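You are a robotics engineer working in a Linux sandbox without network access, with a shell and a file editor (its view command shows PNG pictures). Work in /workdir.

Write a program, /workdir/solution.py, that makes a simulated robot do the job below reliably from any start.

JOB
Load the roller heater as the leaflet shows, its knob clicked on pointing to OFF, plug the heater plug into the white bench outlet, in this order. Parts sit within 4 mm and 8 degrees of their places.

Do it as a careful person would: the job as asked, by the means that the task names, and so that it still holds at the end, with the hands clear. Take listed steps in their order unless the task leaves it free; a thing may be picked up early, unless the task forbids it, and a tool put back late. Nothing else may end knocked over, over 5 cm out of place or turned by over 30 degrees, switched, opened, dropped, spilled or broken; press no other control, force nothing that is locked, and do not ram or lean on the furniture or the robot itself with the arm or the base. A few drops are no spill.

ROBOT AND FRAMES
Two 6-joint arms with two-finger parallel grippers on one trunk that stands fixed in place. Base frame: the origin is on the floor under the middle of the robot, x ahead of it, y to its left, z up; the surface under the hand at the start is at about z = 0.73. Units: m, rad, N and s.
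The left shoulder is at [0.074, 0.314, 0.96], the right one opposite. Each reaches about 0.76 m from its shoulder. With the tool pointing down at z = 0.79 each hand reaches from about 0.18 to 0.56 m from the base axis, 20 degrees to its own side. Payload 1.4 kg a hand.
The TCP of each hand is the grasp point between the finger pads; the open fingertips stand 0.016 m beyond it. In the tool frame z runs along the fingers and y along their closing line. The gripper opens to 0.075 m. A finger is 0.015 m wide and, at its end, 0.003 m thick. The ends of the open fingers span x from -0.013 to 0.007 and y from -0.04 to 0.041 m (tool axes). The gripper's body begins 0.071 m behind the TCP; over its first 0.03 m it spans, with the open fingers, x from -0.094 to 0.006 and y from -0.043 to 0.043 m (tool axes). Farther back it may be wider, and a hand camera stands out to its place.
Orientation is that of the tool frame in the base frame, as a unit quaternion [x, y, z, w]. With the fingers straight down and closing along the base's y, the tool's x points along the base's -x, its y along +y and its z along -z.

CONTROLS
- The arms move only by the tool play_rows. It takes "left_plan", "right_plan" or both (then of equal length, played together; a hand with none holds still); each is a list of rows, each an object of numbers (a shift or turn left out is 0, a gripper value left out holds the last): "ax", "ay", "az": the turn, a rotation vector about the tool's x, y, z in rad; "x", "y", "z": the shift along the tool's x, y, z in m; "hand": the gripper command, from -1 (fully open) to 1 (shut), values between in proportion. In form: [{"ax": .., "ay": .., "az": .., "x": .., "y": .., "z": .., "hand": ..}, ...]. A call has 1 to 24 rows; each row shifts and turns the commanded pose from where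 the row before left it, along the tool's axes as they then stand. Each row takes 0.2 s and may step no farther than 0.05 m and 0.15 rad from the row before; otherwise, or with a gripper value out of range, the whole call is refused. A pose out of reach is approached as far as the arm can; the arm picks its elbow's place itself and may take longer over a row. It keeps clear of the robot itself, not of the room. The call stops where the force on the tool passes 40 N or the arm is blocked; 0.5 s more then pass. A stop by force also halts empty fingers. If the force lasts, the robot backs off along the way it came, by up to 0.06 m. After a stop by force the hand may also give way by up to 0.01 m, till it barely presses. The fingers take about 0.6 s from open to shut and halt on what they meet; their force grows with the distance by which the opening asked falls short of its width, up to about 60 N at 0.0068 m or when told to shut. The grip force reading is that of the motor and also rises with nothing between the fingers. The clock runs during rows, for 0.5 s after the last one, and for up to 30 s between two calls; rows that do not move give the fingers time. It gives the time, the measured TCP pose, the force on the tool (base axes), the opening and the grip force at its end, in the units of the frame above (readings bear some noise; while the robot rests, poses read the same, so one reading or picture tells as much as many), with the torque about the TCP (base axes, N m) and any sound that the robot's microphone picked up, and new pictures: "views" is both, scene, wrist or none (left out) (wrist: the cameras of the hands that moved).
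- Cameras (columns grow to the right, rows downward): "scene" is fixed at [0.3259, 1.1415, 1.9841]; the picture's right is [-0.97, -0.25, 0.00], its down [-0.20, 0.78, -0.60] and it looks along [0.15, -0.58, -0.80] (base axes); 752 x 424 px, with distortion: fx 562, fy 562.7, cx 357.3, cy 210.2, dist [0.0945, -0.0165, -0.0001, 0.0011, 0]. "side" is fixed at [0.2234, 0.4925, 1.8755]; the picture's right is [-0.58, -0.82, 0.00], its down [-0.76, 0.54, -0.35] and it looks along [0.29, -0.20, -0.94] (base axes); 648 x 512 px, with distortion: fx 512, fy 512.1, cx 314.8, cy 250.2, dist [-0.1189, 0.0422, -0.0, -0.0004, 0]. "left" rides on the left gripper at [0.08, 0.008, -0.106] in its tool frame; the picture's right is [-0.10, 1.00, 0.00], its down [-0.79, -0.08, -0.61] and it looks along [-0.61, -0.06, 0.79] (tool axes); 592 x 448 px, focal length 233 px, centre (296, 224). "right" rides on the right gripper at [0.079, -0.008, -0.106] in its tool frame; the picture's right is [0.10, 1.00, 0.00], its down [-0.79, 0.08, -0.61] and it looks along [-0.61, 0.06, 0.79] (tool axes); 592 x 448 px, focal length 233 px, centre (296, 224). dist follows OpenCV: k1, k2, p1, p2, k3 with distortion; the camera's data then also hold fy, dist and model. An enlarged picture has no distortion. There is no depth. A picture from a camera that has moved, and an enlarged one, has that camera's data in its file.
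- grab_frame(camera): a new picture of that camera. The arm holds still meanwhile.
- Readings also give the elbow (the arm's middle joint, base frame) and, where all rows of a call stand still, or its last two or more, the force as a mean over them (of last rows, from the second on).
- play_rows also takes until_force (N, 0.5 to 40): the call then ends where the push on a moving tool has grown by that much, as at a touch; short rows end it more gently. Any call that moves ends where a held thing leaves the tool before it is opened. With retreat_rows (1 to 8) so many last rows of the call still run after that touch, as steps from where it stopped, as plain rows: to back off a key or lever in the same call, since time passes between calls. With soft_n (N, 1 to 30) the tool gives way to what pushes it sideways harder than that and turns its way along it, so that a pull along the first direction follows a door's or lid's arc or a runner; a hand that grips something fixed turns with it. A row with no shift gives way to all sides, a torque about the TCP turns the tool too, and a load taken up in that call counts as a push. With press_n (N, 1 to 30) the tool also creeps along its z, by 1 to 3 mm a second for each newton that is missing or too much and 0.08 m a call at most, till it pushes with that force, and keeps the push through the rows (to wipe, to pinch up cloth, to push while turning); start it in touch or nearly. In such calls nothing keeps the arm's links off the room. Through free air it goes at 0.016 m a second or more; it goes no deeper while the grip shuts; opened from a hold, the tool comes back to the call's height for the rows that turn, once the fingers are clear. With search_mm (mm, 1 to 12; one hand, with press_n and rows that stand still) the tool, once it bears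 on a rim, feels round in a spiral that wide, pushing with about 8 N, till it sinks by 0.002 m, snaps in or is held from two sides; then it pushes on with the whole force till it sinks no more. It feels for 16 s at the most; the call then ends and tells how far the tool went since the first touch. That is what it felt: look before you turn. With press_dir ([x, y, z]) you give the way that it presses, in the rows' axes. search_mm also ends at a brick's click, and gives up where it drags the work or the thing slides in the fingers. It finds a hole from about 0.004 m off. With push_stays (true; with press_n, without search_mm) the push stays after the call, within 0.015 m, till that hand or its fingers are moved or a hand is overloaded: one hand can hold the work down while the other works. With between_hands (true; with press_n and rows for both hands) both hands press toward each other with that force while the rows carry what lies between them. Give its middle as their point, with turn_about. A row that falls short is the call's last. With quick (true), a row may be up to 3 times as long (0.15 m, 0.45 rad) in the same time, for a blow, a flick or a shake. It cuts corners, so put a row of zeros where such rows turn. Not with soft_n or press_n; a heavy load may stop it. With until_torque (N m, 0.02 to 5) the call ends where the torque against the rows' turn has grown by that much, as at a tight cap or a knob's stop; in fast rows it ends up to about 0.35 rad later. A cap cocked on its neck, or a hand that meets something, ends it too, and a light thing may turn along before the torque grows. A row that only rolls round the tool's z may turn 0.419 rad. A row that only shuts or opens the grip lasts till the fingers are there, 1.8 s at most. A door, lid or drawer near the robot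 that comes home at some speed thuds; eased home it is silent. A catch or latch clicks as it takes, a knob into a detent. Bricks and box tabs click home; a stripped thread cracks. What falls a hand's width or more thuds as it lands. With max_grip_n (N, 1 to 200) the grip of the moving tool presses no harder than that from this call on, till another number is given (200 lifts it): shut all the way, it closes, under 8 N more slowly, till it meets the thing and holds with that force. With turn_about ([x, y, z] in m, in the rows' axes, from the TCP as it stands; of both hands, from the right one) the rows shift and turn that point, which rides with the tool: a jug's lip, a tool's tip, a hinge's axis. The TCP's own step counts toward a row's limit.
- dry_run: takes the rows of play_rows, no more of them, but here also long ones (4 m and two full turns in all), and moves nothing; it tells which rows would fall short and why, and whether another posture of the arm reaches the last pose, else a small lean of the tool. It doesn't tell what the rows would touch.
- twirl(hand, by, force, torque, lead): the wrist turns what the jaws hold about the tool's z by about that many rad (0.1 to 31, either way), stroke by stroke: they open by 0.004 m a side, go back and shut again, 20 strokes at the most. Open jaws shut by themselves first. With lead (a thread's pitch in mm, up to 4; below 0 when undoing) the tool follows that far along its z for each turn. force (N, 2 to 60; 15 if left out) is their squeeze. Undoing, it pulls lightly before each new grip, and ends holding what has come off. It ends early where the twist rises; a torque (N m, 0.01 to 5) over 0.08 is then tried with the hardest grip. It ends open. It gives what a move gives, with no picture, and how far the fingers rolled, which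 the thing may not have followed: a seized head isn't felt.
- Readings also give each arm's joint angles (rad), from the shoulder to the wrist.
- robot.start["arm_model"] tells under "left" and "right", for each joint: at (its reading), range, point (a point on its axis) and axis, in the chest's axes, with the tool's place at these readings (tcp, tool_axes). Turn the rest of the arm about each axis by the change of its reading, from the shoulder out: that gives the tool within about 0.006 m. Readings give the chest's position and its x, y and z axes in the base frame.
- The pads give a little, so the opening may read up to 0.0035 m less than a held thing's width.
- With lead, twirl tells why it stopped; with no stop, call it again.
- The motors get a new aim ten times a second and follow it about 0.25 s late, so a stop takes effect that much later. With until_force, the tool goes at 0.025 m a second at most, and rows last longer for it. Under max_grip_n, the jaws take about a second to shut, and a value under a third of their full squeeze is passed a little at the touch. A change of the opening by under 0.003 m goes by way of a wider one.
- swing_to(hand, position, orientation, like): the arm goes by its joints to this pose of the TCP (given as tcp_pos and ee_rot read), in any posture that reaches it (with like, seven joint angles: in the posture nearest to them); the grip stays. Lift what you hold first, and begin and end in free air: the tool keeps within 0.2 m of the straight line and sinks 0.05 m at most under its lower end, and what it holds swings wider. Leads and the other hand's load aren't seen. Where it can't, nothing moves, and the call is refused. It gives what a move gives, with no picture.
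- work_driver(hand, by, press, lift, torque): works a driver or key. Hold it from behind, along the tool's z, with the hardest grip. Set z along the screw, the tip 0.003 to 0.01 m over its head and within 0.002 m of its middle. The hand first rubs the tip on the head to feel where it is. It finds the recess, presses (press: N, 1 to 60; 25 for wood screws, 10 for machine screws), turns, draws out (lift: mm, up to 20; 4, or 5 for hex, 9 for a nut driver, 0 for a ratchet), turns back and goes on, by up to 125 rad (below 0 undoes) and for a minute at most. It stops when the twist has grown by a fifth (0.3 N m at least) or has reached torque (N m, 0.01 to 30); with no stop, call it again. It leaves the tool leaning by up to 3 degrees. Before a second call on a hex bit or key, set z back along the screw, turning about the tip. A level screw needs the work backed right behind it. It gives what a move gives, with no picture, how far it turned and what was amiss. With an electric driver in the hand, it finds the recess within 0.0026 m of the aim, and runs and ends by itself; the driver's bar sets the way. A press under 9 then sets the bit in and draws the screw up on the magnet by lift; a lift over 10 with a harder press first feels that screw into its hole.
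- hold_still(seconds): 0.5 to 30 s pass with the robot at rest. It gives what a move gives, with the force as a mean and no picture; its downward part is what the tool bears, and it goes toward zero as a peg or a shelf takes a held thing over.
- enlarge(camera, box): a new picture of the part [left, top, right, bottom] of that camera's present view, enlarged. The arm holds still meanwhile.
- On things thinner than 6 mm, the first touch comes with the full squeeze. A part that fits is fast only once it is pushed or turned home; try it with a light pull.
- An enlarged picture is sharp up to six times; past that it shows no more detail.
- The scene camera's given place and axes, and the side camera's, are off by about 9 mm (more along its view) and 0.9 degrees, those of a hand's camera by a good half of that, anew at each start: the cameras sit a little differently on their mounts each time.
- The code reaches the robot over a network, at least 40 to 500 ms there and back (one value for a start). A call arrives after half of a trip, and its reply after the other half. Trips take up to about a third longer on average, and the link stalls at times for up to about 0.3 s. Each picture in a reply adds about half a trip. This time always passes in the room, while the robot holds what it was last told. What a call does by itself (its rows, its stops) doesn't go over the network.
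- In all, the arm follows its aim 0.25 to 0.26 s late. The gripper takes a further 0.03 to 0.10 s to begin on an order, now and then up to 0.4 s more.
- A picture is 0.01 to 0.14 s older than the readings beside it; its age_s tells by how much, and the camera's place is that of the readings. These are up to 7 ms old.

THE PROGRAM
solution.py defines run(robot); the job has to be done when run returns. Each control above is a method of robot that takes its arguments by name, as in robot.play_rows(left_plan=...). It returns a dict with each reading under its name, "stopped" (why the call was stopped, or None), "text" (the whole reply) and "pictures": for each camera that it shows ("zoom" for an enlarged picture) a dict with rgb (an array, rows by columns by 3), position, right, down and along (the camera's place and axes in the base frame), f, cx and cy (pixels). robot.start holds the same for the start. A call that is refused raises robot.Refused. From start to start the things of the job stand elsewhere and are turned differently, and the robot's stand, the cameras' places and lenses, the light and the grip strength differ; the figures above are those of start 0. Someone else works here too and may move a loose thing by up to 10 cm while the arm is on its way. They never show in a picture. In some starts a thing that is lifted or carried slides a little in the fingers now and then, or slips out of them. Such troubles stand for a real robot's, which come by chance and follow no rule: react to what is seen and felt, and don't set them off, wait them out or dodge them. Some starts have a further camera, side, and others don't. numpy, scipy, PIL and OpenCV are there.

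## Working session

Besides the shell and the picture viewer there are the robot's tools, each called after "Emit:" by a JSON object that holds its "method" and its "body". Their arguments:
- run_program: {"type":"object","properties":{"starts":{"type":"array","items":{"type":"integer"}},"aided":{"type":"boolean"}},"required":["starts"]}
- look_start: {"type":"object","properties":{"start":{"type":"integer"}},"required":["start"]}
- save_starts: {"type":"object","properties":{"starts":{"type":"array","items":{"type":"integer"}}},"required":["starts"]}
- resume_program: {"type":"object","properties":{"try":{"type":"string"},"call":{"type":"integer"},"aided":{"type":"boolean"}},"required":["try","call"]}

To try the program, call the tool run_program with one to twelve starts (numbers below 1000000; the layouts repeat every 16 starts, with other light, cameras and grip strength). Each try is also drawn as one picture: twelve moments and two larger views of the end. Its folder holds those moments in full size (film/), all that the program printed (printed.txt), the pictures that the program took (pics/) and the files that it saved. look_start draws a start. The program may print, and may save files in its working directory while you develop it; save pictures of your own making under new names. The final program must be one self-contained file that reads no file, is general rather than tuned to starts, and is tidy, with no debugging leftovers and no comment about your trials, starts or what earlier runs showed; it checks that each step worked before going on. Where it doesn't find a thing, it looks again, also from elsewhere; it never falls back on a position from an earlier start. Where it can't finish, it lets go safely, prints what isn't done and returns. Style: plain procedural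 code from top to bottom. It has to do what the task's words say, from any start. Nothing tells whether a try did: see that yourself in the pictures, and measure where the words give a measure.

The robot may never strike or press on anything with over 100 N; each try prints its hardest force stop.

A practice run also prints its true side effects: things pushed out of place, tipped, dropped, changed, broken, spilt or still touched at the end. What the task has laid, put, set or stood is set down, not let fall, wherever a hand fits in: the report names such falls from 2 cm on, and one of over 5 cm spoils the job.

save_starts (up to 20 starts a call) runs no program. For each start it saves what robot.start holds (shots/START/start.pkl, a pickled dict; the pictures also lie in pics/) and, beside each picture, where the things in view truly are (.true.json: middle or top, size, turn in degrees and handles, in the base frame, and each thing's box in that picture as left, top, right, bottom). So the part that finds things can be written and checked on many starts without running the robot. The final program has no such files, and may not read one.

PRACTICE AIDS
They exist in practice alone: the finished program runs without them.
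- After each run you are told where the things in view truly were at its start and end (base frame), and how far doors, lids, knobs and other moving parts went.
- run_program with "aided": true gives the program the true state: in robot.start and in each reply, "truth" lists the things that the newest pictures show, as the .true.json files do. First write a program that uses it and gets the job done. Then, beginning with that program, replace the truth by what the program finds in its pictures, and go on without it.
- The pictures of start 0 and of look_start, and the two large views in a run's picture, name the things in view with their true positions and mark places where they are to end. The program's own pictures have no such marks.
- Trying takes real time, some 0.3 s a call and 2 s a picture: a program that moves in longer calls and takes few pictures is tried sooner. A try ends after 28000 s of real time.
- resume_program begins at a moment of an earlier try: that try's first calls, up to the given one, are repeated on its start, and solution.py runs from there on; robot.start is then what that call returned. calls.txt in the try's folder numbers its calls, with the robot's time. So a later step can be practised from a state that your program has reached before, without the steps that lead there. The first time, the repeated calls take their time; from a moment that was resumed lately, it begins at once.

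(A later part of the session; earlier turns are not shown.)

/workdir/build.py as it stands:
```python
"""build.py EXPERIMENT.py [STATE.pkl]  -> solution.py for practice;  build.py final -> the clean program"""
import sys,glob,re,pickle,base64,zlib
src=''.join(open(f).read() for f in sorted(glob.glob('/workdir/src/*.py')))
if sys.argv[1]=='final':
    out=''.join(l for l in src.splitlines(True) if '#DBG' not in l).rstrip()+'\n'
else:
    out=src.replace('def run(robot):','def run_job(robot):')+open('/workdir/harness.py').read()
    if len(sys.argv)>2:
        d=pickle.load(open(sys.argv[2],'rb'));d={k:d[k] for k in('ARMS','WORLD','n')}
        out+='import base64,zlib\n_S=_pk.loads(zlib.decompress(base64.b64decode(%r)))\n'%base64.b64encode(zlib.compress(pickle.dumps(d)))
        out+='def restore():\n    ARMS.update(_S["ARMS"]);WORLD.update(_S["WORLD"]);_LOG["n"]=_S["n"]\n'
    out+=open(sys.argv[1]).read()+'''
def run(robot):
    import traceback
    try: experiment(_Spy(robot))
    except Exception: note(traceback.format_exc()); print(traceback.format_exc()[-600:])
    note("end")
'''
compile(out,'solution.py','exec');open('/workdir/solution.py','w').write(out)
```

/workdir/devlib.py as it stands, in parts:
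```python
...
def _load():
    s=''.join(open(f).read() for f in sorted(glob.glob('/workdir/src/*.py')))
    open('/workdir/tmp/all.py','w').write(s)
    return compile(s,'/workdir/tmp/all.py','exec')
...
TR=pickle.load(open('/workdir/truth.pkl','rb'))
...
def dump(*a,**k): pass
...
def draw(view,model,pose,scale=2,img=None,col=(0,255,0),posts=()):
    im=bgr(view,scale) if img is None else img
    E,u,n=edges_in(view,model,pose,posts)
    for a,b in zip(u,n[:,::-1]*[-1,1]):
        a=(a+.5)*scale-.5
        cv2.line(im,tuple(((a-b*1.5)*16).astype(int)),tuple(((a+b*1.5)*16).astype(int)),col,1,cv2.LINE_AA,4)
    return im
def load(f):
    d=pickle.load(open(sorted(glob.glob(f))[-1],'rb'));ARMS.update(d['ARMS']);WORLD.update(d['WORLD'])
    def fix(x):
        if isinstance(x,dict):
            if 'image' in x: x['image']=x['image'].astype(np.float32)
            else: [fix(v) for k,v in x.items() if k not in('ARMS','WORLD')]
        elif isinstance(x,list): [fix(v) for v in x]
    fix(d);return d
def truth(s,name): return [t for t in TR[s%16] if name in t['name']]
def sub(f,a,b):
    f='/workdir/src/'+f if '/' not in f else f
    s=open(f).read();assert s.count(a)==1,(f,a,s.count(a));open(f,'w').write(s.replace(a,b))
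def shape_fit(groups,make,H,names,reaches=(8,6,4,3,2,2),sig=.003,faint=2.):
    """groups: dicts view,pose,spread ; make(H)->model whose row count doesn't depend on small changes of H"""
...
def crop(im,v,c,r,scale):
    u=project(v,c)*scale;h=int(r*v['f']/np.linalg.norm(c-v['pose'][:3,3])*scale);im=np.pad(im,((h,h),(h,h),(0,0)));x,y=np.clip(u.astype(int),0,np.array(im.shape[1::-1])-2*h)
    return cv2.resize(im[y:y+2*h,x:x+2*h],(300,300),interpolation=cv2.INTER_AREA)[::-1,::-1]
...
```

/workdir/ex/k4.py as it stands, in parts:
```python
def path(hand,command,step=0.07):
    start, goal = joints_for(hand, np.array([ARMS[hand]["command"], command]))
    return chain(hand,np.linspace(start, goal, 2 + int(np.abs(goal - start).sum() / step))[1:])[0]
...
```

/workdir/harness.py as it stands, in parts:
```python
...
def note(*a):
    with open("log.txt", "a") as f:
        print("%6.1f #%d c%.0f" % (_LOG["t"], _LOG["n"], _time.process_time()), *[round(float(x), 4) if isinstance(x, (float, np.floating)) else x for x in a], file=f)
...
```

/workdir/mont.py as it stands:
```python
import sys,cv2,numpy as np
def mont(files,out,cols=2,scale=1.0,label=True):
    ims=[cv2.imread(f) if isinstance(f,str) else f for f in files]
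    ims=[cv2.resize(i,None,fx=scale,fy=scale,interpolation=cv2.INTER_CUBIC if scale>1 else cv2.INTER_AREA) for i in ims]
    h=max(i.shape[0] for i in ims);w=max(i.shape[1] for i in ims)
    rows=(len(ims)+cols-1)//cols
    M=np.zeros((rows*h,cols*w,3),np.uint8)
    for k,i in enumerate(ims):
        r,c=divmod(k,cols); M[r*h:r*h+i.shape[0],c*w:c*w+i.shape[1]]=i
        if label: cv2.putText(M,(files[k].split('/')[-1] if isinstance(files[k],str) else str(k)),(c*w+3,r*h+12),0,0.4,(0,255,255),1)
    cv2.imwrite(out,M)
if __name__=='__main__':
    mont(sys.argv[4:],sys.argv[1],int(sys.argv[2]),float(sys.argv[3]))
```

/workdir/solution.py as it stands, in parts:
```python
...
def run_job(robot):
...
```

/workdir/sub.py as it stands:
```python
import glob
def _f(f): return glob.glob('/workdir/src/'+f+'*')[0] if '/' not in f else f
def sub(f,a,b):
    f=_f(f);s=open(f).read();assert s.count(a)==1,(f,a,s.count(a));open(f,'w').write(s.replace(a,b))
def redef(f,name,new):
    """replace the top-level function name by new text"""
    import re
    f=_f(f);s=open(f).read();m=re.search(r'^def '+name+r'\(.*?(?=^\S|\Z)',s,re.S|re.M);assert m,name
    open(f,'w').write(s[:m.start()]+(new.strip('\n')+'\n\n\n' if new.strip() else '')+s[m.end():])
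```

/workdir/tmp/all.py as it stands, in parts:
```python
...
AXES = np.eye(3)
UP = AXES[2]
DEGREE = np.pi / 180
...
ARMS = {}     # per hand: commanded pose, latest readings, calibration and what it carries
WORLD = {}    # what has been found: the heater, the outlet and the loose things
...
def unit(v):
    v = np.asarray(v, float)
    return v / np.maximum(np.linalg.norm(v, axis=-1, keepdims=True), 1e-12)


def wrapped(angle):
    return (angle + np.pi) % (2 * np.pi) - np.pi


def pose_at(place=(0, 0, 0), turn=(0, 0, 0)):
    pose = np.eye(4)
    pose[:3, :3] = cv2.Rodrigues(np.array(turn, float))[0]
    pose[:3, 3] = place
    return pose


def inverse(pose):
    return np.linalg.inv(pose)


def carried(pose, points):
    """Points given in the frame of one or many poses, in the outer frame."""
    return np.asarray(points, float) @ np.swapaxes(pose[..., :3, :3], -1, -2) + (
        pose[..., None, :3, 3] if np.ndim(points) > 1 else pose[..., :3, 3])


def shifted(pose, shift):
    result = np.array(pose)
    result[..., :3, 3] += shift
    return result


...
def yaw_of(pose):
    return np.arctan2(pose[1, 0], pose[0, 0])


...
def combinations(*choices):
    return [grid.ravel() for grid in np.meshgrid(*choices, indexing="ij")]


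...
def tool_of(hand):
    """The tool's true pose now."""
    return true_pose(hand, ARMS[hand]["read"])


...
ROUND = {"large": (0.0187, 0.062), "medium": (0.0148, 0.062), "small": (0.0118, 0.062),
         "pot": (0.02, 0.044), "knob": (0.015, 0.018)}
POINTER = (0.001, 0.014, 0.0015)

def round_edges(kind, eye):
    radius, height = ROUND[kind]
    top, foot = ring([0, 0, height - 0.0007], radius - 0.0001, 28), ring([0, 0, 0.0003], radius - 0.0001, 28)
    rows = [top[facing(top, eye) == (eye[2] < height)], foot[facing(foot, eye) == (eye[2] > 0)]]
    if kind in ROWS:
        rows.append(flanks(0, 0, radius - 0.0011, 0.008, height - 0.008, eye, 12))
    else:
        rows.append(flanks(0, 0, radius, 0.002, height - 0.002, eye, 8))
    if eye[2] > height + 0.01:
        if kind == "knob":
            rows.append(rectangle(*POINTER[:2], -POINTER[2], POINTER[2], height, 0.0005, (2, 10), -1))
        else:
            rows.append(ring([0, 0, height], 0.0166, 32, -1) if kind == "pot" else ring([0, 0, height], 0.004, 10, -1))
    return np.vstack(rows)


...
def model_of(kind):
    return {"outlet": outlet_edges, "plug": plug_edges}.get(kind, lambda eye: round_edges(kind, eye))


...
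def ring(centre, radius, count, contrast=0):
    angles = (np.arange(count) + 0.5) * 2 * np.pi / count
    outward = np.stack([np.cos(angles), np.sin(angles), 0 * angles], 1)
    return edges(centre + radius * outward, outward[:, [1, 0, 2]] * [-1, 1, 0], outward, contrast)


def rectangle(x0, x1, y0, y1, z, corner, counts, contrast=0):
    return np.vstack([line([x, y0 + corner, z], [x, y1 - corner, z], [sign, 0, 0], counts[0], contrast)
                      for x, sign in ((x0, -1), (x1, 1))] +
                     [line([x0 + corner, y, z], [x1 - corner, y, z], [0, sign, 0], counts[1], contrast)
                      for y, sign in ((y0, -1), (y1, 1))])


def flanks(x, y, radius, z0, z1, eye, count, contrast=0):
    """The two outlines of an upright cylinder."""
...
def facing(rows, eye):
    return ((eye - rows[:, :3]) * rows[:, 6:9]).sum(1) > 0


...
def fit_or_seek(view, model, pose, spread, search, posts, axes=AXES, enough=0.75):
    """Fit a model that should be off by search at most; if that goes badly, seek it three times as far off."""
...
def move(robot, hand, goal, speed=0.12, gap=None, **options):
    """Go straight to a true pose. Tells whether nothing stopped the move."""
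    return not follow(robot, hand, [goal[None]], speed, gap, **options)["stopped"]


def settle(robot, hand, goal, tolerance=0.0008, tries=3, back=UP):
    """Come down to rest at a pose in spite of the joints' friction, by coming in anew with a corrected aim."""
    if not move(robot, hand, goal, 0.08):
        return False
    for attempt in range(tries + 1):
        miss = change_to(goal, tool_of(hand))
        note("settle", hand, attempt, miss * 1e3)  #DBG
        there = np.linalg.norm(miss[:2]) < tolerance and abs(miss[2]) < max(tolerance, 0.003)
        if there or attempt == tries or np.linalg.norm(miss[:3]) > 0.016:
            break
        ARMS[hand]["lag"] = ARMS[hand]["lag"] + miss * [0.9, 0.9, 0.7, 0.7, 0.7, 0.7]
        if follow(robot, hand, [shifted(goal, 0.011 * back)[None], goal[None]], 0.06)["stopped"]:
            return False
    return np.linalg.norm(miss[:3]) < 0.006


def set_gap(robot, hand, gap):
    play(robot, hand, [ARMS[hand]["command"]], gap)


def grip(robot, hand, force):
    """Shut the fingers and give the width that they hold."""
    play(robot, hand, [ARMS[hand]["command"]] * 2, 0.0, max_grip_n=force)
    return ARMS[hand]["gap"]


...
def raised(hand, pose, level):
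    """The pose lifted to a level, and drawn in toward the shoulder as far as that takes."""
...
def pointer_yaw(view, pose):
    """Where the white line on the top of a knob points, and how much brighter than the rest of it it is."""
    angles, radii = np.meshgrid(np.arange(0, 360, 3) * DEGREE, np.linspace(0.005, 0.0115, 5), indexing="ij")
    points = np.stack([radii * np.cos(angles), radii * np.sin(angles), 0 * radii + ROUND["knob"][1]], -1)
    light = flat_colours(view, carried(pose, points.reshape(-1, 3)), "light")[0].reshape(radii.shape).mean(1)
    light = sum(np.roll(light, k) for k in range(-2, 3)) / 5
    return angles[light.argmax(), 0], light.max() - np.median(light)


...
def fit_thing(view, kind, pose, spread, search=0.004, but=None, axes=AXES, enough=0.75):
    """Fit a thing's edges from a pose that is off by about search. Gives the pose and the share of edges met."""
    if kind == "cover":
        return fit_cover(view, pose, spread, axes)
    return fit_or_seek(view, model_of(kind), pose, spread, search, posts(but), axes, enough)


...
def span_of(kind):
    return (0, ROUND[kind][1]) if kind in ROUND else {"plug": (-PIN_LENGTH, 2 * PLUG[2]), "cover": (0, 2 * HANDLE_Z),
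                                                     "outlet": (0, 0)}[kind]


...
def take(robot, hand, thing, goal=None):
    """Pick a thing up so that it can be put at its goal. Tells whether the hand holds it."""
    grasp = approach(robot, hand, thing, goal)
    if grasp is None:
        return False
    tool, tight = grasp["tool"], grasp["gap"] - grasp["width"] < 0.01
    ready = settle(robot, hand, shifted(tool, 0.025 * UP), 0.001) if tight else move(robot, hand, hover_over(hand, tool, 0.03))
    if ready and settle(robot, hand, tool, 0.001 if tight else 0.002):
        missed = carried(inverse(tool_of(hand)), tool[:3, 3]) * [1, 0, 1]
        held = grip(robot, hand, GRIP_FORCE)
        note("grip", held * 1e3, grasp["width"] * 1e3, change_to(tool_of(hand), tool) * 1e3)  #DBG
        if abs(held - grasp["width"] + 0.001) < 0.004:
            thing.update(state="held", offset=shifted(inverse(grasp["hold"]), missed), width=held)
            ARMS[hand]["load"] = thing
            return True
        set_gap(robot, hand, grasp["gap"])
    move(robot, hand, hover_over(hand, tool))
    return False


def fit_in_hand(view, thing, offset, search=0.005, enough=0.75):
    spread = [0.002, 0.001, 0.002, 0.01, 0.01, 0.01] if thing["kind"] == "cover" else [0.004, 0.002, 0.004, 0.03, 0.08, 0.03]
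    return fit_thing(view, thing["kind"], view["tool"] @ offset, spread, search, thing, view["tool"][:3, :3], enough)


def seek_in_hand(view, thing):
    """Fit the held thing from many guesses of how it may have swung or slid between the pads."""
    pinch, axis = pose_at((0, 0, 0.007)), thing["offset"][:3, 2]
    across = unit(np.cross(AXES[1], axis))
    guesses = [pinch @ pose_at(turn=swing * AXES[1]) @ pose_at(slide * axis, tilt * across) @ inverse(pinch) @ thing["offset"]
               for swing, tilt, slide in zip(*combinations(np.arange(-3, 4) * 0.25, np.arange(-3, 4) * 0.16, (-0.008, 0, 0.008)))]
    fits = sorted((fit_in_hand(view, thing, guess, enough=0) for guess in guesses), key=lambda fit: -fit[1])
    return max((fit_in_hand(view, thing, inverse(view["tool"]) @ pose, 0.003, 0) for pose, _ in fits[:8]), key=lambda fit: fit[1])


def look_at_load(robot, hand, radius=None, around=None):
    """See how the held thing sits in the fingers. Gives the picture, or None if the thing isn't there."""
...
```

```bash
cd /workdir; cat > t61.py <<'E'
import glob,re
for r in sorted(glob.glob('runs/0[23][0-9]_*')):
    if int(r[5:8])<22: continue
    try: L=open(r+'/log.txt').read().splitlines()
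    except OSError: continue
    kind='';out={'knob':[],'plug':[]};last={};push={'knob':0,'plug':0};sit=''
    for l in L:
        w=l.split()
        if len(w)<5: continue
        if w[3]=='approach': kind=w[5]
        n=[float(x) for x in re.findall(r'-?\d+\.?\d*(?:e-?\d+)?',' '.join(w[4:]))]
        if w[3]=='feel' and kind in out: out[kind].append(n[2:5])
        if w[3]=='pushed' and kind in out: push[kind]+=1
        if w[3]=='sits' and kind=='knob': sit=round(n[6]/17.45,1)
    if out['knob'] or out['plug']: print(r[5:],int(r.split('start')[1])%16,*[f"{k} n={len(v)} first={v[0][:2]} last={v[-1][:2]} push={push[k]}" for k,v in out.items() if v],'sit',sit)
E
python t61.py
```

```text
022_start1 1 knob n=5 first=[0.46, -0.55] last=[0.64, -0.11] push=8 plug n=2 first=[1.15, -0.29] last=[1.11, -1.15] push=2 sit -0.9
022_start13 13 knob n=4 first=[0.22, 0.02] last=[0.26, -0.09] push=19 plug n=2 first=[0.76, -0.2] last=[0.72, 0.11] push=2 sit 0.5
022_start6 6 knob n=10 first=[1.4, -0.79] last=[0.82, -0.51] push=11 plug n=2 first=[2.9, -1.43] last=[0.76, -0.81] push=1 sit 0.7
022_start9 9 knob n=10 first=[0.12, 0.02] last=[0.4, 0.25] push=20 plug n=2 first=[1.46, -0.95] last=[1.17, -0.68] push=2 sit 0.5
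027_start210 2 knob n=7 first=[1.88, 0.91] last=[-0.92, -0.96] push=1 plug n=1 first=[1.79, -1.15] last=[1.79, -1.15] push=4 sit 0.3
027_start214 6 knob n=1 first=[0.72, -0.32] last=[0.72, -0.32] push=1 plug n=1 first=[1.69, -1.58] last=[1.69, -1.58] push=3 sit -0.3
029_start224 0 knob n=1 first=[0.1, -0.43] last=[0.1, -0.43] push=0 plug n=1 first=[2.78, -0.61] last=[2.78, -0.61] push=4 sit -0.5
029_start227 3 knob n=1 first=[0.61, -0.08] last=[0.61, -0.08] push=1 plug n=1 first=[0.84, -0.07] last=[0.84, -0.07] push=2 sit 0.5
029_start228 4 knob n=2 first=[2.01, -0.52] last=[0.63, 0.53] push=1 plug n=1 first=[1.44, 0.6] last=[1.44, 0.6] push=2 sit 0.6
029_start231 7 knob n=2 first=[-0.01, 0.21] last=[0.55, -0.36] push=1 sit 0.7
029_start234 10 knob n=9 first=[0.01, -1.57] last=[1.14, 0.29] push=1 plug n=1 first=[1.3, -0.88] last=[1.3, -0.88] push=2 sit -1.3
030_start245 5 knob n=1 first=[0.18, -0.27] last=[0.18, -0.27] push=1 sit -0.5
030_start247 7 knob n=1 first=[0.07, -0.42] last=[0.07, -0.42] push=1 plug n=1 first=[1.44, -0.48] last=[1.44, -0.48] push=2 sit 0.3
030_start248 8 knob n=1 first=[0.79, 1.02] last=[0.79, 1.02] push=1 plug n=1 first=[1.09, -0.38] last=[1.09, -0.38] push=5 sit 0.5
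030_start251 11 knob n=2 first=[0.88, -0.46] last=[-0.04, -0.42] push=1 plug n=1 first=[1.26, -0.57] last=[1.26, -0.57] push=4 sit -0.3
030_start252 12 knob n=1 first=[0.45, -0.81] last=[0.45, -0.81] push=1 plug n=1 first=[1.57, -0.38] last=[1.57, -0.38] push=5 sit -1.0
035_start304 0 knob n=2 first=[0.38, -1.48] last=[0.22, -1.19] push=0 plug n=1 first=[1.25, -0.53] last=[1.25, -0.53] push=3 sit -1.4
035_start308 4 knob n=1 first=[0.69, 0.36] last=[0.69, 0.36] push=1 plug n=1 first=[1.92, -0.39] last=[1.92, -0.39] push=5 sit 0.0
035_start309 5 knob n=1 first=[0.35, -1.21] last=[0.35, -1.21] push=1 plug n=1 first=[-0.06, -1.06] last=[-0.06, -1.06] push=4 sit -0.7
035_start313 9 knob n=12 first=[1.46, -0.47] last=[0.63, 1.25] push=5 plug n=2 first=[0.94, -0.22] last=[1.41, -0.67] push=9 sit -0.6
035_start318 14 knob n=41 first=[0.75, -0.05] last=[-0.51, -1.28] push=1 plug n=1 first=[1.79, -0.99] last=[1.79, -0.99] push=5 sit 0.4
035_start319 15 knob n=1 first=[0.72, 0.1] last=[0.72, 0.1] push=1 plug n=1 first=[0.9, -0.89] last=[0.9, -0.89] push=2 sit -2.4
```

```bash
cd /workdir; cat > t62.py <<'E'
exec(open('devlib.py').read())
VERB=False
END={309:-97,318:-99,313:-106,319:-105,308:-103,304:-99}
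ims=[]
for s,e in END.items():
    out=[]
    t0=truth(s,'knob')[0]
    for f in sorted(glob.glob(f'runs/035_start{s}/d*.pkl')):
        if not f.endswith(('hover.pkl','load.pkl','sits.pkl')): continue
        if pickle.load(open(f,'rb')).get('kind')!='knob': continue
        d=load(f);v=d['view'];tag=f.split('_')[-1][:-4];p=d['pose'];y=yaw_of(p)/DEGREE
        py,c=pointer_yaw(v,p);py=wrapped(py)/DEGREE
        H=yaw_of(WORLD['heater'])/DEGREE
        if tag=='hover': out.append('hover %.1f ptr%+.0f (true %s)'%(y-90,py,[t0[k] for k in t0 if 'turn' in k]))
        else: out.append('%s %.1f ptr%+.0f'%(tag,y-90,py))
        if tag!='hover' and s in(313,319,309) and len(ims)<12 and (tag=='sits' or len(out)<3): ims.append(crop(draw(v,model_of('knob'),p,2),v,carried(p,(0,0,.012)),.025,2))
    print(s,'heater %.1f'%(H-90),' | '.join(out),'end true',e)
cv2.imwrite('m.png',np.vstack([np.hstack(ims[0::2]),np.hstack(ims[1::2])]))
E
python t62.py
```

```text
309 heater -97.4 hover -20.4 ptr+3 (true []) | load -97.1 ptr+0 | sits -98.1 ptr+0 end true -97
318 heater -101.1 hover 51.2 ptr+0 (true []) | load -100.8 ptr-3 | load -101.1 ptr-3 | load -101.3 ptr-3 | sits -100.8 ptr-3 end true -99
313 heater -100.4 hover -215.5 ptr+0 (true []) | load -100.2 ptr+0 | sits -100.9 ptr+0 end true -106
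319 heater -100.5 hover -130.8 ptr-3 (true []) | load -101.0 ptr-3 | sits -103.0 ptr+0 end true -105
308 heater -101.4 hover -197.7 ptr+0 (true []) | load -101.0 ptr+0 | sits -101.4 ptr+0 end true -103
304 heater -103.1 hover 17.9 ptr+0 (true []) | load -102.8 ptr+0 | sits -104.6 ptr+0 end true -99
```

View /workdir/m.png

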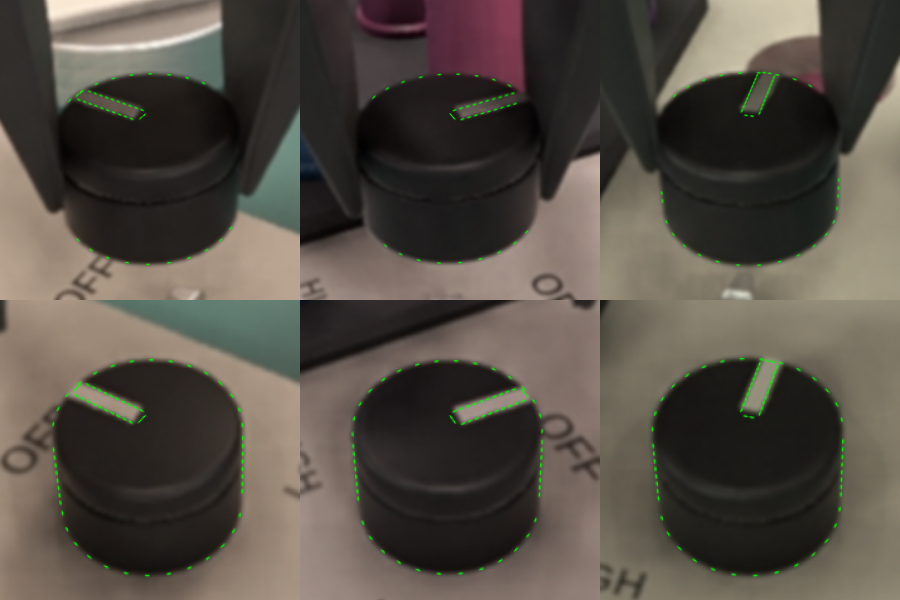

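```bash
cd /workdir; cat > t63.py <<'E'
exec(open('devlib.py').read())
VERB=False
import os
if not os.path.exists('tmp/knobs.pkl'):
    G=[]
    for r in sorted(glob.glob('runs/0[23][0-9]_*')):
        if int(r[5:8])<22 or not os.path.exists(r+'/log.txt'): continue
        s=int(r.split('start')[1]);kind='';first=True
        for l in open(r+'/log.txt'):
            w=l.split()
            if len(w)<5: continue
            if w[3]=='approach': kind=w[5]
            if kind=='knob' and w[3] in('hover','load','sits'):
                f=f'{r}/d{int(w[1][1:]):04d}_{w[3]}.pkl'
                if os.path.exists(f):
                    d=load(f);d['view'].pop('colours',None)
                    G.append(dict(view=d['view'],pose=d['pose'],tag=w[3],s=s,run=r,H=yaw_of(WORLD['heater']),first=first));first=False
    pickle.dump(G,open('tmp/knobs.pkl','wb'))
G=pickle.load(open('tmp/knobs.pkl','rb'));print(len(G),truth(5,'knob')[0],[t['name'] for t in TR[5]][-6:])
def make(H):
    def m(eye):
        top,foot=ring([0,0,H['zt']],H['rt'],28),ring([0,0,.0003],H['rf'],28)
        return np.vstack([top[~facing(top,eye)],foot[facing(foot,eye)],flanks(0,0,.015,.002,.011,eye,8),rectangle(H['r0'],H['r1'],-H['w'],H['w'],H['zp'],.0005,(2,10),-1)])
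    return m
g=[dict(x,spread=[.003]*3+[.003,.003,.2]) for x in G if x['tag']!='load']
H=dict(zt=.0173,rt=.0149,rf=.0149,r0=.002,r1=.0145,w=.0015,zp=.0185)
H=shape_fit(g,make,H,['zt','rt','rf','r0','r1','w','zp'],(6,4,3,2,2,2))
E
python t63.py
```

```text
83 {'name': 'heat knob', 'centre': [0.454, 0.449, 0.739], 'size': [0.03, 0.03, 0.018], 'yaw': -20.0, 'tilt': 0, 'foot_top_z': [0.73, 0.748], 'box': [480, 172, 507, 193]} ['small heated roller', 'small heated roller', 'small heated roller', 'roller pin pot', 'clear roller cover', 'heat knob']
[0.99 1.   1.   0.97 0.99 0.97 1.   0.   0.99 0.99 1.   0.96 1.   1.   0.97 1.   1.   0.99 1.   1.   1.   1.   0.97 0.97 0.97 1.   0.97 1.   1.   0.99 0.99 1.   0.99 0.99 0.84 1.   0.99 1.   1.
 1.   1.   1.   1.   0.99 0.76 0.99 0.99] {'zt': 17.36, 'rt': 14.78, 'rf': 14.99, 'r0': 1.78, 'r1': 14.14, 'w': 1.74, 'zp': 18.43}
```

```bash
cd /workdir; cat >> t63.py <<'E'
def errs(M):
    out=[]
    for x in G:
        if x['tag']=='hover' and x['first']:
            p,s=fit_or_seek(x['view'],M,x['pose'],[.004,.004,.002,.005,.005,.2],.003,(),enough=0)
            e=wrapped(yaw_of(p)-np.pi/2-truth(x['s'],'knob')[0]['yaw']*DEGREE-(x['H']+10.3*DEGREE))/DEGREE
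            rel=wrapped(yaw_of(p)-np.arctan2(*(p[:3,3]-x['view']['pose'][:3,3])[1::-1]))/DEGREE
            out.append((round(rel),round(e,1)))
    out.sort();print(out,np.std([o[1] for o in out if abs(o[1])<15]))
errs(model_of('knob'));errs(make(H))
for zp in (.0187,.019): errs(make(dict(H,zp=zp)))
E
python t63.py | tail -4 | sed 's/np.float64//g; s/[()]//g'
```

```text
[-71, 2.3, -69, 0.9, -68, 1.0, -64, 1.7, -64, 4.3, -63, 2.5, -23, 1.4, -17, 2.8, -10, -2.0, -9, 0.1, -8, 0.6, -7, -0.1, -5, 0.0, 6, 2.6, 48, -4.1, 49, -2.9, 50, -1.8, 53, -1.7, 55, -2.9, 58, -2.0, 73, -1.0, 75, -3.4] 2.2548799238705333
[-74, -0.0, -69, 0.1, -69, 0.3, -67, 1.2, -65, 0.1, -65, 0.9, -25, -0.3, -20, 0.2, -9, -0.2, -8, -0.2, -8, 0.4, -7, -0.2, -5, -0.2, 3, 0.5, 52, -0.4, 52, -0.1, 52, 0.4, 55, 0.1, 59, 1.0, 60, 0.3, 76, 2.2, 78, -0.2] 0.5949685733765987
[-74, -0.9, -70, -0.8, -70, -0.7, -68, 0.3, -66, -0.8, -66, -0.0, -25, -0.7, -20, -0.2, -9, -0.4, -8, -0.4, -8, 0.2, -7, -0.4, -5, -0.3, 3, 0.5, 53, 0.4, 53, 0.6, 53, 1.2, 56, 0.9, 60, 1.8, 61, 1.2, 77, 3.2, 79, 0.7] 0.975018541887688
[-76, -2.0, -71, -1.8, -71, -1.8, -69, -0.7, -67, -1.8, -67, -1.1, -26, -1.2, -21, -0.5, -9, -0.6, -9, -0.0, -8, -0.6, -7, -0.5, -6, -0.3, 3, 0.6, 54, 1.4, 54, 1.5, 54, 2.0, 57, 1.6, 61, 2.8, 62, 2.3, 78, 4.2, 80, 1.7] 1.6750971354590578
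```

```bash
cd /workdir; python - <<'E'
from sub import *
sub('25','POINTER = (0.001, 0.014, 0.0015)','POINTER, POINTER_WIDE, POINTER_Z = (0.0018, 0.0141), 0.00174, 0.01845')
sub('25','rectangle(*POINTER[:2], -POINTER[2], POINTER[2], height, 0.0005, (2, 10), -1)','rectangle(*POINTER, -POINTER_WIDE, POINTER_WIDE, POINTER_Z, 0.0005, (2, 10), -1)')
sub('42','0 * radii + ROUND["knob"][1]','0 * radii + POINTER_Z')
E
python t63.py | tail -4 | head -1| sed 's/np.float64//g; s/[()]//g'
cat > t58.py <<'E'
exec(open('devlib.py').read())
ims=[]
for n in ('0101','0104','0107','0110'):
    d=load(f'runs/035_start318/d{n}_load.pkl');v=d['view'];th=ARMS['left']['load'];off=th['offset'] if n=='0101' else off
    if n=='0101': print('planned',off[:3,2],carried(off,(0,0,.062))*1e3)
    res=[]
    for x in (-.004,0,.004):
     for z in (.002,.008):
      for sw in (-.3,0,.3):
       for ti in (-.1,0,.1):
        g=pose_at((x,0,z),sw*AXES[1]+ti*AXES[2])@shifted(off,-carried(off,(0,0,.062)))
        p,s=fit_thing(v,'medium',v['tool']@g,[.006,.006,.006,.2,.2,.2],.005,th,v['tool'][:3,:3],0)
        o=inverse(v['tool'])@p;res.append((s,p,o))
    res.sort(key=lambda r:-r[0])
    for s,p,o in res[:2]:print(n,s,o[:3,2],carried(o,(0,0,.062))*1e3,p[:3,2])
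    o=inverse(v['tool'])@d['pose'];print('   used',o[:3,2],carried(o,(0,0,.062))*1e3)
    ims.append(crop(draw(v,model_of('medium'),res[0][1],2),v,carried(res[0][1],(0,0,.031)),.045,2))
cv2.imwrite('m.png',np.hstack(ims))
E
python t58.py
```

```text
[-73, 0.4, -69, 0.7, -68, 0.6, -67, 1.6, -65, 0.5, -64, 1.3, -25, -0.1, -20, 0.5, -9, -0.1, -8, -0.0, -8, 0.4, -7, -0.1, -5, -0.1, 3, 0.3, 51, -0.8, 51, -0.1, 52, -0.6, 55, -0.3, 58, 0.6, 60, -0.1, 76, 1.6, 77, -0.7] 0.646494041314029
planned [-0.899  0.    -0.438] [-2.398  0.     1.468]
0101 0.825 [-0.976  0.042 -0.214] [ 1.049 -0.478  1.68 ] [ 0.206 -0.128  0.97 ]
0101 0.825 [-0.979  0.042 -0.201] [ 1.114 -0.476  1.905] [ 0.216 -0.137  0.967]
   used [-0.89  -0.    -0.456] [-0.515 -1.527 -1.471]
0104 0.875 [-0.979  0.039 -0.201] [ 1.135 -0.521  1.812] [ 0.215 -0.138  0.967]
0104 0.8717948717948718 [-0.981  0.041 -0.19 ] [ 1.24  -0.406  1.898] [ 0.225 -0.144  0.964]
   used [-0.913 -0.002 -0.408] [ 0.277 -2.976  5.084]
0107 0.85 [-0.963  0.052 -0.265] [ 1.007 -0.532  0.787] [0.14  0.135 0.981]
0107 0.775 [-0.981  0.057 -0.185] [-0.79  -0.35   4.357] [0.208 0.178 0.962]
   used [-0.997  0.005  0.074] [-3.926 -0.418  5.856]
0110 1.0 [-0.959  0.063 -0.276] [ 1.391 -0.005 -0.507] [0.744 0.567 0.353]
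0110 1.0 [-0.959  0.063 -0.277] [ 1.423  0.001 -0.506] [0.743 0.567 0.354]
   used [-0.998 -0.     0.063] [ 0.549 -1.223  6.918]
```

View /workdir/m.png

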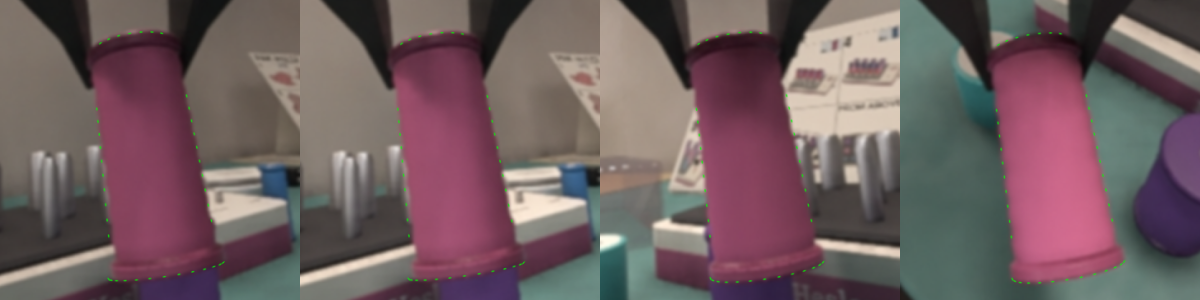

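```bash
cd /workdir; python - <<'E'
from sub import *
redef('60','fit_in_hand','''def fit_in_hand(view, thing, offset, search=0.005, enough=0.75, loosely=False):
    spread = ([0.002, 0.001, 0.002, 0.01, 0.01, 0.01] if thing["kind"] == "cover" else
              [0.006, 0.004, 0.006, 0.15, 0.2, 0.15] if loosely else [0.004, 0.002, 0.004, 0.03, 0.08, 0.03])
    return fit_thing(view, thing["kind"], view["tool"] @ offset, spread, search, thing, view["tool"][:3, :3], enough)
''')
redef('60','seek_in_hand','''def seek_in_hand(view, thing):
    """Fit the held thing from many guesses of how it may have swung or slid between the pads."""
    pinch, axis = pose_at((0, 0, 0.007)), thing["offset"][:3, 2]
    across = unit(np.cross(AXES[1], axis))
    guesses = [pinch @ pose_at(turn=swing * AXES[1]) @ pose_at(slide * axis, tilt * across) @ inverse(pinch) @ thing["offset"]
               for swing, tilt, slide in zip(*combinations(np.arange(-3, 4) * 0.25, np.arange(-2, 3) * 0.2,
                                                           (-0.016, -0.008, 0, 0.008)))]
    fits = sorted((fit_in_hand(view, thing, guess, enough=0, loosely=True) for guess in guesses), key=lambda fit: -fit[1])
    return max((fit_in_hand(view, thing, inverse(view["tool"]) @ pose, 0.003, 0, True) for pose, _ in fits[:8]),
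               key=lambda fit: fit[1])
''')
sub('35','def settle(robot, hand, goal, tolerance=0.0008, tries=3, back=UP):','def settle(robot, hand, goal, tolerance=0.0008, tries=3, back=UP, level=0.003):')
sub('35','abs(miss[2]) < max(tolerance, 0.003)','abs(miss[2]) < max(tolerance, level) - 0.0005 * (miss[2] < 0)')
E
git diff 2>/dev/null | head -0; python - <<'E'
import sys;sys.path.insert(0,'/workdir')
from sub import *
sub('35','abs(miss[2]) < max(tolerance, level) - 0.0005 * (miss[2] < 0)','-level < miss[2] < max(tolerance, 0.003)')
sub('35','back=UP, level=0.003):','back=UP, too_high=0.003):')
sub('35','-level < miss[2]','-too_high < miss[2]')
sub('60','settle(robot, hand, tool, 0.001 if tight else 0.002)','settle(robot, hand, tool, 0.001 if tight else 0.002, too_high=0.0015)')
E
cat > t64.py <<'E'
exec(open('devlib.py').read())
for f in sorted(glob.glob('runs/0[23]*/d*_seek.pkl')):
    d=load(f);v=d['view'];h=v['hand'];th=ARMS[h]['load']
    if th is None or th['kind']=='cover': continue
    t=time.time();p,s=seek_in_hand(v,th);o=inverse(v['tool'])@p;top=span_of(th['kind'])[1]
    p0,s0=fit_in_hand(v,th,th['offset'],loosely=True);o0=inverse(v['tool'])@p0
    print(f[5:-9],th['kind'],round(s,2),o[:3,2],carried(o,(0,0,top))*1e3,'| direct',round(s0,2),o0[:3,2],round(time.time()-t))
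E
python t64.py
```

```text
029_start228/d0116 large 1.0 [-0.553  0.008 -0.833] [-0.178 -0.1    1.303] | direct 1.0 [-0.553  0.008 -0.833] 5
033_start254/d0114 medium 0.81 [-0.934 -0.123 -0.336] [-1.826 -0.795 12.033] | direct 0.26 [-0.905 -0.059 -0.422] 5
033_start254/d0117 medium 0.71 [-0.792 -0.101 -0.603] [-1.153 -0.651  4.449] | direct 0.47 [-0.919 -0.097 -0.383] 5
033_start254/d0120 medium 0.72 [-0.913 -0.115 -0.392] [-3.448 -1.036  7.696] | direct 0.41 [-0.913 -0.088 -0.398] 6
033_start254/d0123 medium 0.88 [-0.937 -0.115 -0.329] [-3.291 -0.793 14.492] | direct 0.58 [-0.892 -0.09  -0.443] 5
035_start318/d0101 medium 0.65 [-0.988  0.037 -0.147] [-0.27  -0.677  4.152] | direct 0.58 [-0.875  0.014 -0.483] 6
035_start318/d0104 medium 0.69 [-0.976  0.056 -0.213] [ 4.341 -0.627  4.451] | direct 0.53 [-0.885  0.008 -0.465] 6
035_start318/d0107 medium 0.72 [-0.92   0.037 -0.391] [-1.089 -0.858  0.703] | direct 0.64 [-0.922  0.041 -0.384] 5
```

```bash
cd /workdir; grep -H " lost " runs/*/log.txt | cut -c1-150; grep -H -E "thud|left the tool" runs/*/log.txt | cut -c1-200 | head -20; cat src/45_survey*
```

```text
runs/016_start9/log.txt: 302.8 #167 c46   text: heard: thud | stopped in row 11 (left hand): the held thing left the tool; the commanded pose is now the measured one
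runs/016_start9/log.txt: 302.8 #167 c46 resync left stopped in row 11 (left hand): the held thing left the tool; the commanded pose is now the measured one True [ 3.  -1.2  0.8]
def viewpoint(hand, target, swing, slant, distance, roll=0.0):
    """A tool pose in reach whose camera sees the target above the fingers, by slant off straight down.

    Swing turns the line of sight away from the one that leads out from the shoulder.
    """
    heading = azimuth(hand, target) + swing
    for more in np.arange(0, 50, 4) * DEGREE:
        sight = tool_pose((0, 0, 0), heading, slant + max(more - 12 * DEGREE, 0))[:3, 2]
        pose = tool_pose((0, 0, 0), heading, slant + more - 18 * DEGREE, roll)
        for extra in (0, 0.03, 0.06):
            trial = shifted(pose, target - (distance + extra) * sight - carried(pose, ARMS[hand]["mount"][:3, 3]))
            if joint_room(hand, trial) > 0.04 and clearance(trial, hand_points(hand, OPEN_GAP), obstacles()) > 0.022:
                return trial
    return None


def look_from(robot, hand, target, swing, slant, distance, roll=0.0, radius=None):
    """Take the hand to a viewpoint and give its picture, or None."""
    pose = viewpoint(hand, np.asarray(target, float), swing * DEGREE, slant * DEGREE, distance, roll * DEGREE)
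    if pose is None or not park(robot, other(hand)) or not travel(robot, hand, pose):
        return None
    return look(robot, hand, target if radius else None, radius)


def calibrate_fingers(robot, hand):
    """Find the fingertips against the wall, which tells how the camera sits on its mount."""
    side = 1 if hand == "left" else -1
    for heading, pitch in ((-15, 70), (0, 62), (-35, 75), (25, 66), (0, 85)):
        goal = tool_pose((0.48, 0.2 * side, 1.05), heading * side * DEGREE, pitch * DEGREE)
        if travel(robot, hand, goal, OPEN_GAP):
            tips = fingertips_in(look(robot, hand, tool_of(hand)[:3, 3], 0.06), ARMS[hand]["gap"])
            if tips is not None:
                ARMS[hand]["fingertips"].append(tips)
                adjust_calibration(2)
                return True
    return False


def find_heater(robot):
    """Look over the bench with the left hand till the heater is found."""
    for x, y, slant in ((0.55, 0.3, 30), (0.55, 0.1, 35), (0.55, 0.5, 35), (0.65, 0.3, 45), (0.4, 0.3, 20)):
        view = look_from(robot, "left", (x, y, BENCH_Z), 0, slant, 0.38)
        rough = None if view is None else heater_roughly(view)
        if rough is not None:
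            WORLD["heater"] = rough
            if sight_heater(view, coarse=True):
                adjust_calibration()
                return True
    return False


def calibrate_arm(robot, hand, looks, needed):
    """Look at the heater from several sides and solve for the arm's errors. Gives the pictures."""
    views, unused = [], []
    sightings = ARMS[hand]["sightings"]
    for swing, slant, distance, roll in looks:
        if len(sightings) >= needed:
            break
        middle = carried(WORLD["heater"], (0, -0.03, PLATE_Z))
        view = look_from(robot, hand, middle, swing, slant, distance, roll, 0.14 if hand == "right" else None)
        if view is None:
            continue
        views.append(view)
        if not (len(sightings) >= 3 and sight_heater(view) or sight_heater(view, coarse=True)):
            unused.append(view)
            continue
        adjust_calibration(2)
        unused = [old for old in unused if not sight_heater(recalibrated(old), coarse=True)]
    adjust_calibration(2)
    return views


HEATER_LOOKS = {"left": [(25, 30, 0.3, 0), (50, 35, 0.26, -10), (20, 55, 0.24, 25), (0, 25, 0.22, 0),
                         (-20, 55, 0.24, -25), (-50, 35, 0.26, 10), (-20, 35, 0.42, -20), (0, 65, 0.3, 0),
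                         (30, 45, 0.34, 15), (-30, 45, 0.3, 0), (0, 40, 0.28, 20)],
                "right": [(0, 45, 0.42, 0), (25, 50, 0.36, 10), (0, 62, 0.32, 30), (-25, 55, 0.36, -15),
                          (10, 70, 0.42, 0), (-12, 48, 0.38, 15), (15, 58, 0.34, -20), (0, 52, 0.3, 0)]}
BENCH_LOOKS = {"left": [(0.68, 0.7, 48, 0.26), (0.46, 0.66, 15, 0.33), (0.46, 0.45, 15, 0.3), (0.34, 0.33, 8, 0.3),
                        (0.8, 0.33, 55, 0.24), (0.79, 0.08, 55, 0.24), (0.38, 0.08, 10, 0.33)],
               "right": [(0.33, 0.02, 10, 0.33), (0.66, -0.02, 45, 0.26), (0.7, -0.22, 45, 0.26), (0.42, -0.22, 8, 0.33)]}


def survey(robot):
    """Calibrate both arms and find everything on the bench. Tells whether that worked."""
    if not (park(robot, "left") and calibrate_fingers(robot, "right") and park(robot, "right")
            and calibrate_fingers(robot, "left") and find_heater(robot)):
        return False
    views = []
    for hand in ARMS:
        views += calibrate_arm(robot, hand, HEATER_LOOKS[hand], 9 if hand == "left" else 5)
        views += [look_from(robot, hand, (x, y, BENCH_Z + 0.03), 0, slant, distance)
                  for x, y, slant, distance in BENCH_LOOKS[hand]]
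    for view in filter(None, views):
        notice(recalibrated(view))
    dump("survey", views=views)  #DBG
    if min(len(arm["sightings"]) for arm in ARMS.values()) < 3:
        return False
    WORLD["lost"] = None
    search(robot)
    dump("world")  #DBG
    return True


def search(robot):
    """Look for what is missing: first near where it was lost, then all over the bench from several sides."""
    near = WORLD["lost"]
    looks = [(hand, (x, y), swing, slant + more, distance) for swing, more in ((25, 5), (-25, 5), (0, -8))
             for hand in ARMS for x, y, slant, distance in BENCH_LOOKS[hand][::-1]]
    if near is not None:
        hand = "left" if near[1] > -0.05 else "right"
        looks = [(hand, near[:2], swing, 25, 0.28) for swing in (0, 40, -40)] + looks
    for hand, place, swing, slant, distance in looks:
        if not missing():
            break
        note("search", missing(), hand, place, swing)  #DBG
        WORLD["unexplored"] = UNEXPLORED
        view = look_from(robot, hand, (*place, BENCH_Z + 0.03), swing, slant, distance)
        if view is not None:
            notice(view)
            if missing() and (near is not None or swing <= 0):
                add_sightings(view, [fallen_rollers])
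            dump("search", view=view)  #DBG
    WORLD.update(unexplored=[], lost=None)
    return not missing()
```

```bash
cd /workdir; cat > ex/drop.py <<'E'
def experiment(robot):
    rng=np.random.default_rng(int(abs(robot.start["pictures"]["left"]["rgb"].astype(float).sum())))
    take0=globals()["take"];done=set()
    def take2(robot,hand,thing,goal=None):
        ok=take0(robot,hand,thing,goal)
        if ok and thing["kind"] not in done and thing["pose"][0,3]<0.66:
            done.add(thing["kind"]);h=rng.uniform(0.015,0.07)
            move(robot,hand,raised(hand,tool_of(hand),tool_of(hand)[2,3]+h))
            note("text: DROP",thing["kind"],h,tool_of(hand)[:3,3])
            set_gap(robot,hand,0.075);robot.hold_still(seconds=0.5);grip(robot,hand,35)
        return ok
    globals()["take"]=take2
    run_job(robot)
E
python build.py ex/drop.py
```

```text
(no output)
```

Emit:
{"method": "run_program", "body": {"starts": [322,327]}}

```text
start 322: the program ran to its end; ended at 204 s after 97 calls; force stops 0; side effects: none; picture: runs/036_start322/film.png
truly, at the start (base frame, m): large heated roller middle [0.442, -0.094, 0.761], turned -117.0 degrees; large heated roller middle [0.344, 0.052, 0.761], turned -35.0 degrees; large heated roller middle [0.403, 0.113, 0.761], turned 99.0 degrees; large heated roller middle [0.461, -0.193, 0.761], turned -52.0 degrees; medium heated roller middle [0.359, -0.028, 0.761], turned 80.0 degrees; medium heated roller middle [0.507, -0.013, 0.761], turned 134.0 degrees; medium heated roller middle [0.632, -0.248, 0.761], turned 97.0 degrees; medium heated roller middle [0.395, 0.379, 0.761], turned -28.0 degrees; small heated roller middle [0.413, -0.28, 0.761], turned -171.0 degrees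; small heated roller middle [0.34, -0.106, 0.761], turned 141.0 degrees; small heated roller middle [0.354, -0.178, 0.761], turned 53.0 degrees; small heated roller middle [0.431, 0.199, 0.761], turned 62.0 degrees; small heated roller middle [0.305, -0.133, 0.761], turned -156.0 degrees; roller pin pot middle [0.483, 0.654, 0.752], turned -117.0 degrees; clear roller cover middle [0.632, 0.551, 0.779], turned -104.0 degrees; heat knob middle [0.471, 0.447, 0.739], turned 125.0 degrees
truly, at the end (base frame, m): large heated roller middle [0.442, -0.094, 0.761], turned -117.0 degrees; large heated roller middle [0.344, 0.052, 0.761], turned -35.0 degrees; large heated roller middle [0.401, 0.114, 0.761], turned 99.0 degrees; large heated roller middle [0.461, -0.193, 0.761], turned -52.0 degrees; medium heated roller middle [0.359, -0.028, 0.761], turned 80.0 degrees; medium heated roller middle [0.507, -0.013, 0.761], turned 134.0 degrees; medium heated roller middle [0.632, -0.248, 0.761], turned 97.0 degrees; medium heated roller middle [0.395, 0.379, 0.761], turned -28.0 degrees; small heated roller middle [0.413, -0.28, 0.761], turned -171.0 degrees; small heated roller middle [0.34, -0.106, 0.761], turned 141.0 degrees; small heated roller middle [0.354, -0.178, 0.761], turned 53.0 degrees; small heated roller middle [0.431, 0.199, 0.761], turned 62.0 degrees; small heated roller middle [0.305, -0.133, 0.761], turned -156.0 degrees; roller pin pot middle [0.483, 0.654, 0.752], turned -117.0 degrees; clear roller cover middle [0.632, 0.551, 0.779], turned -104.0 degrees; heat knob middle [0.471, 0.447, 0.739], turned 125.0 degrees
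^^^
  File "solution.py", line 2184, in work
    if not (plug_in(robot) if kind == "plug" else load_part(robot, kind, *place)):
                                                  ~~~~~~~~~^^^^^^^^^^^^^^^^^^^^^
  File "solution.py", line 2025, in load_part
    if take(robot, "left", thing, goal) and put_on_heater(robot, "left", seat):
                                            ~~~~~~~~~~~~~^^^^^^^^^^^^^^^^^^^^^
  File "solution.py", line 1872, in put_on_heater
    kind, goal = thing["kind"], WORLD["heater"] @ seat
                 ~~~~~^^^^^^^^
TypeError: 'NoneType' object is not subscriptable

start 327: the program ran to its end; ended at 312 s after 164 calls; force stops 0; side effects: none; picture: runs/036_start327/film.png
truly, at the start (base frame, m): large heated roller middle [0.378, 0.239, 0.761], turned 96.0 degrees; large heated roller middle [0.397, 0.166, 0.761], turned 124.0 degrees; large heated roller middle [0.518, 0.016, 0.761], turned 27.0 degrees; large heated roller middle [0.502, -0.215, 0.761], turned 153.0 degrees; medium heated roller middle [0.378, 0.073, 0.761], turned -1.0 degrees; medium heated roller middle [0.432, 0.043, 0.761], turned -63.0 degrees; medium heated roller middle [0.419, -0.099, 0.761], turned 129.0 degrees; medium heated roller middle [0.441, 0.42, 0.761], turned -33.0 degrees; small heated roller middle [0.423, -0.186, 0.761], turned 52.0 degrees; small heated roller middle [0.484, -0.087, 0.761], turned 170.0 degrees; small heated roller middle [0.465, -0.008, 0.761], turned -65.0 degrees; small heated roller middle [0.424, -0.033, 0.761], turned 118.0 degrees; small heated roller middle [0.384, -0.262, 0.761], turned -89.0 degrees; roller pin pot middle [0.574, 0.446, 0.752], turned -94.0 degrees; clear roller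 cover middle [0.651, 0.64, 0.779], turned -83.0 degrees; heat knob middle [0.484, 0.378, 0.739], turned -112.0 degrees
truly, at the end (base frame, m): large heated roller middle [0.365, 0.291, 0.748], turned 96.0 degrees; large heated roller middle [0.397, 0.166, 0.761], turned 124.0 degrees; large heated roller middle [0.518, 0.016, 0.761], turned 27.0 degrees; large heated roller middle [0.502, -0.215, 0.761], turned 153.0 degrees; medium heated roller middle [0.378, 0.073, 0.761], turned -1.0 degrees; medium heated roller middle [0.432, 0.043, 0.761], turned -63.0 degrees; medium heated roller middle [0.419, -0.099, 0.761], turned 129.0 degrees; medium heated roller middle [0.441, 0.42, 0.761], turned -33.0 degrees; small heated roller middle [0.423, -0.186, 0.761], turned 52.0 degrees; small heated roller middle [0.484, -0.087, 0.761], turned 170.0 degrees; small heated roller middle [0.465, -0.008, 0.761], turned -65.0 degrees; small heated roller middle [0.424, -0.033, 0.761], turned 118.0 degrees; small heated roller middle [0.384, -0.262, 0.761], turned -89.0 degrees; roller pin pot middle [0.574, 0.446, 0.752], turned -94.0 degrees; clear roller cover middle [0.651, 0.64, 0.779], turned -83.0 degrees; heat knob middle [0.484, 0.378, 0.739], turned -112.0 degrees
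^^^
  File "solution.py", line 2184, in work
    if not (plug_in(robot) if kind == "plug" else load_part(robot, kind, *place)):
                                                  ~~~~~~~~~^^^^^^^^^^^^^^^^^^^^^
  File "solution.py", line 2025, in load_part
    if take(robot, "left", thing, goal) and put_on_heater(robot, "left", seat):
                                            ~~~~~~~~~~~~~^^^^^^^^^^^^^^^^^^^^^
  File "solution.py", line 1872, in put_on_heater
    kind, goal = thing["kind"], WORLD["heater"] @ seat
                 ~~~~~^^^^^^^^
TypeError: 'NoneType' object is not subscriptable
```

```bash
cd /workdir; sed -i 's/robot.hold_still(seconds=0.5);grip(robot,hand,35)/robot.hold_still(seconds=0.5);grip(robot,hand,35);return False/' ex/drop.py; python build.py ex/drop.py
```

```text
(no output)
```

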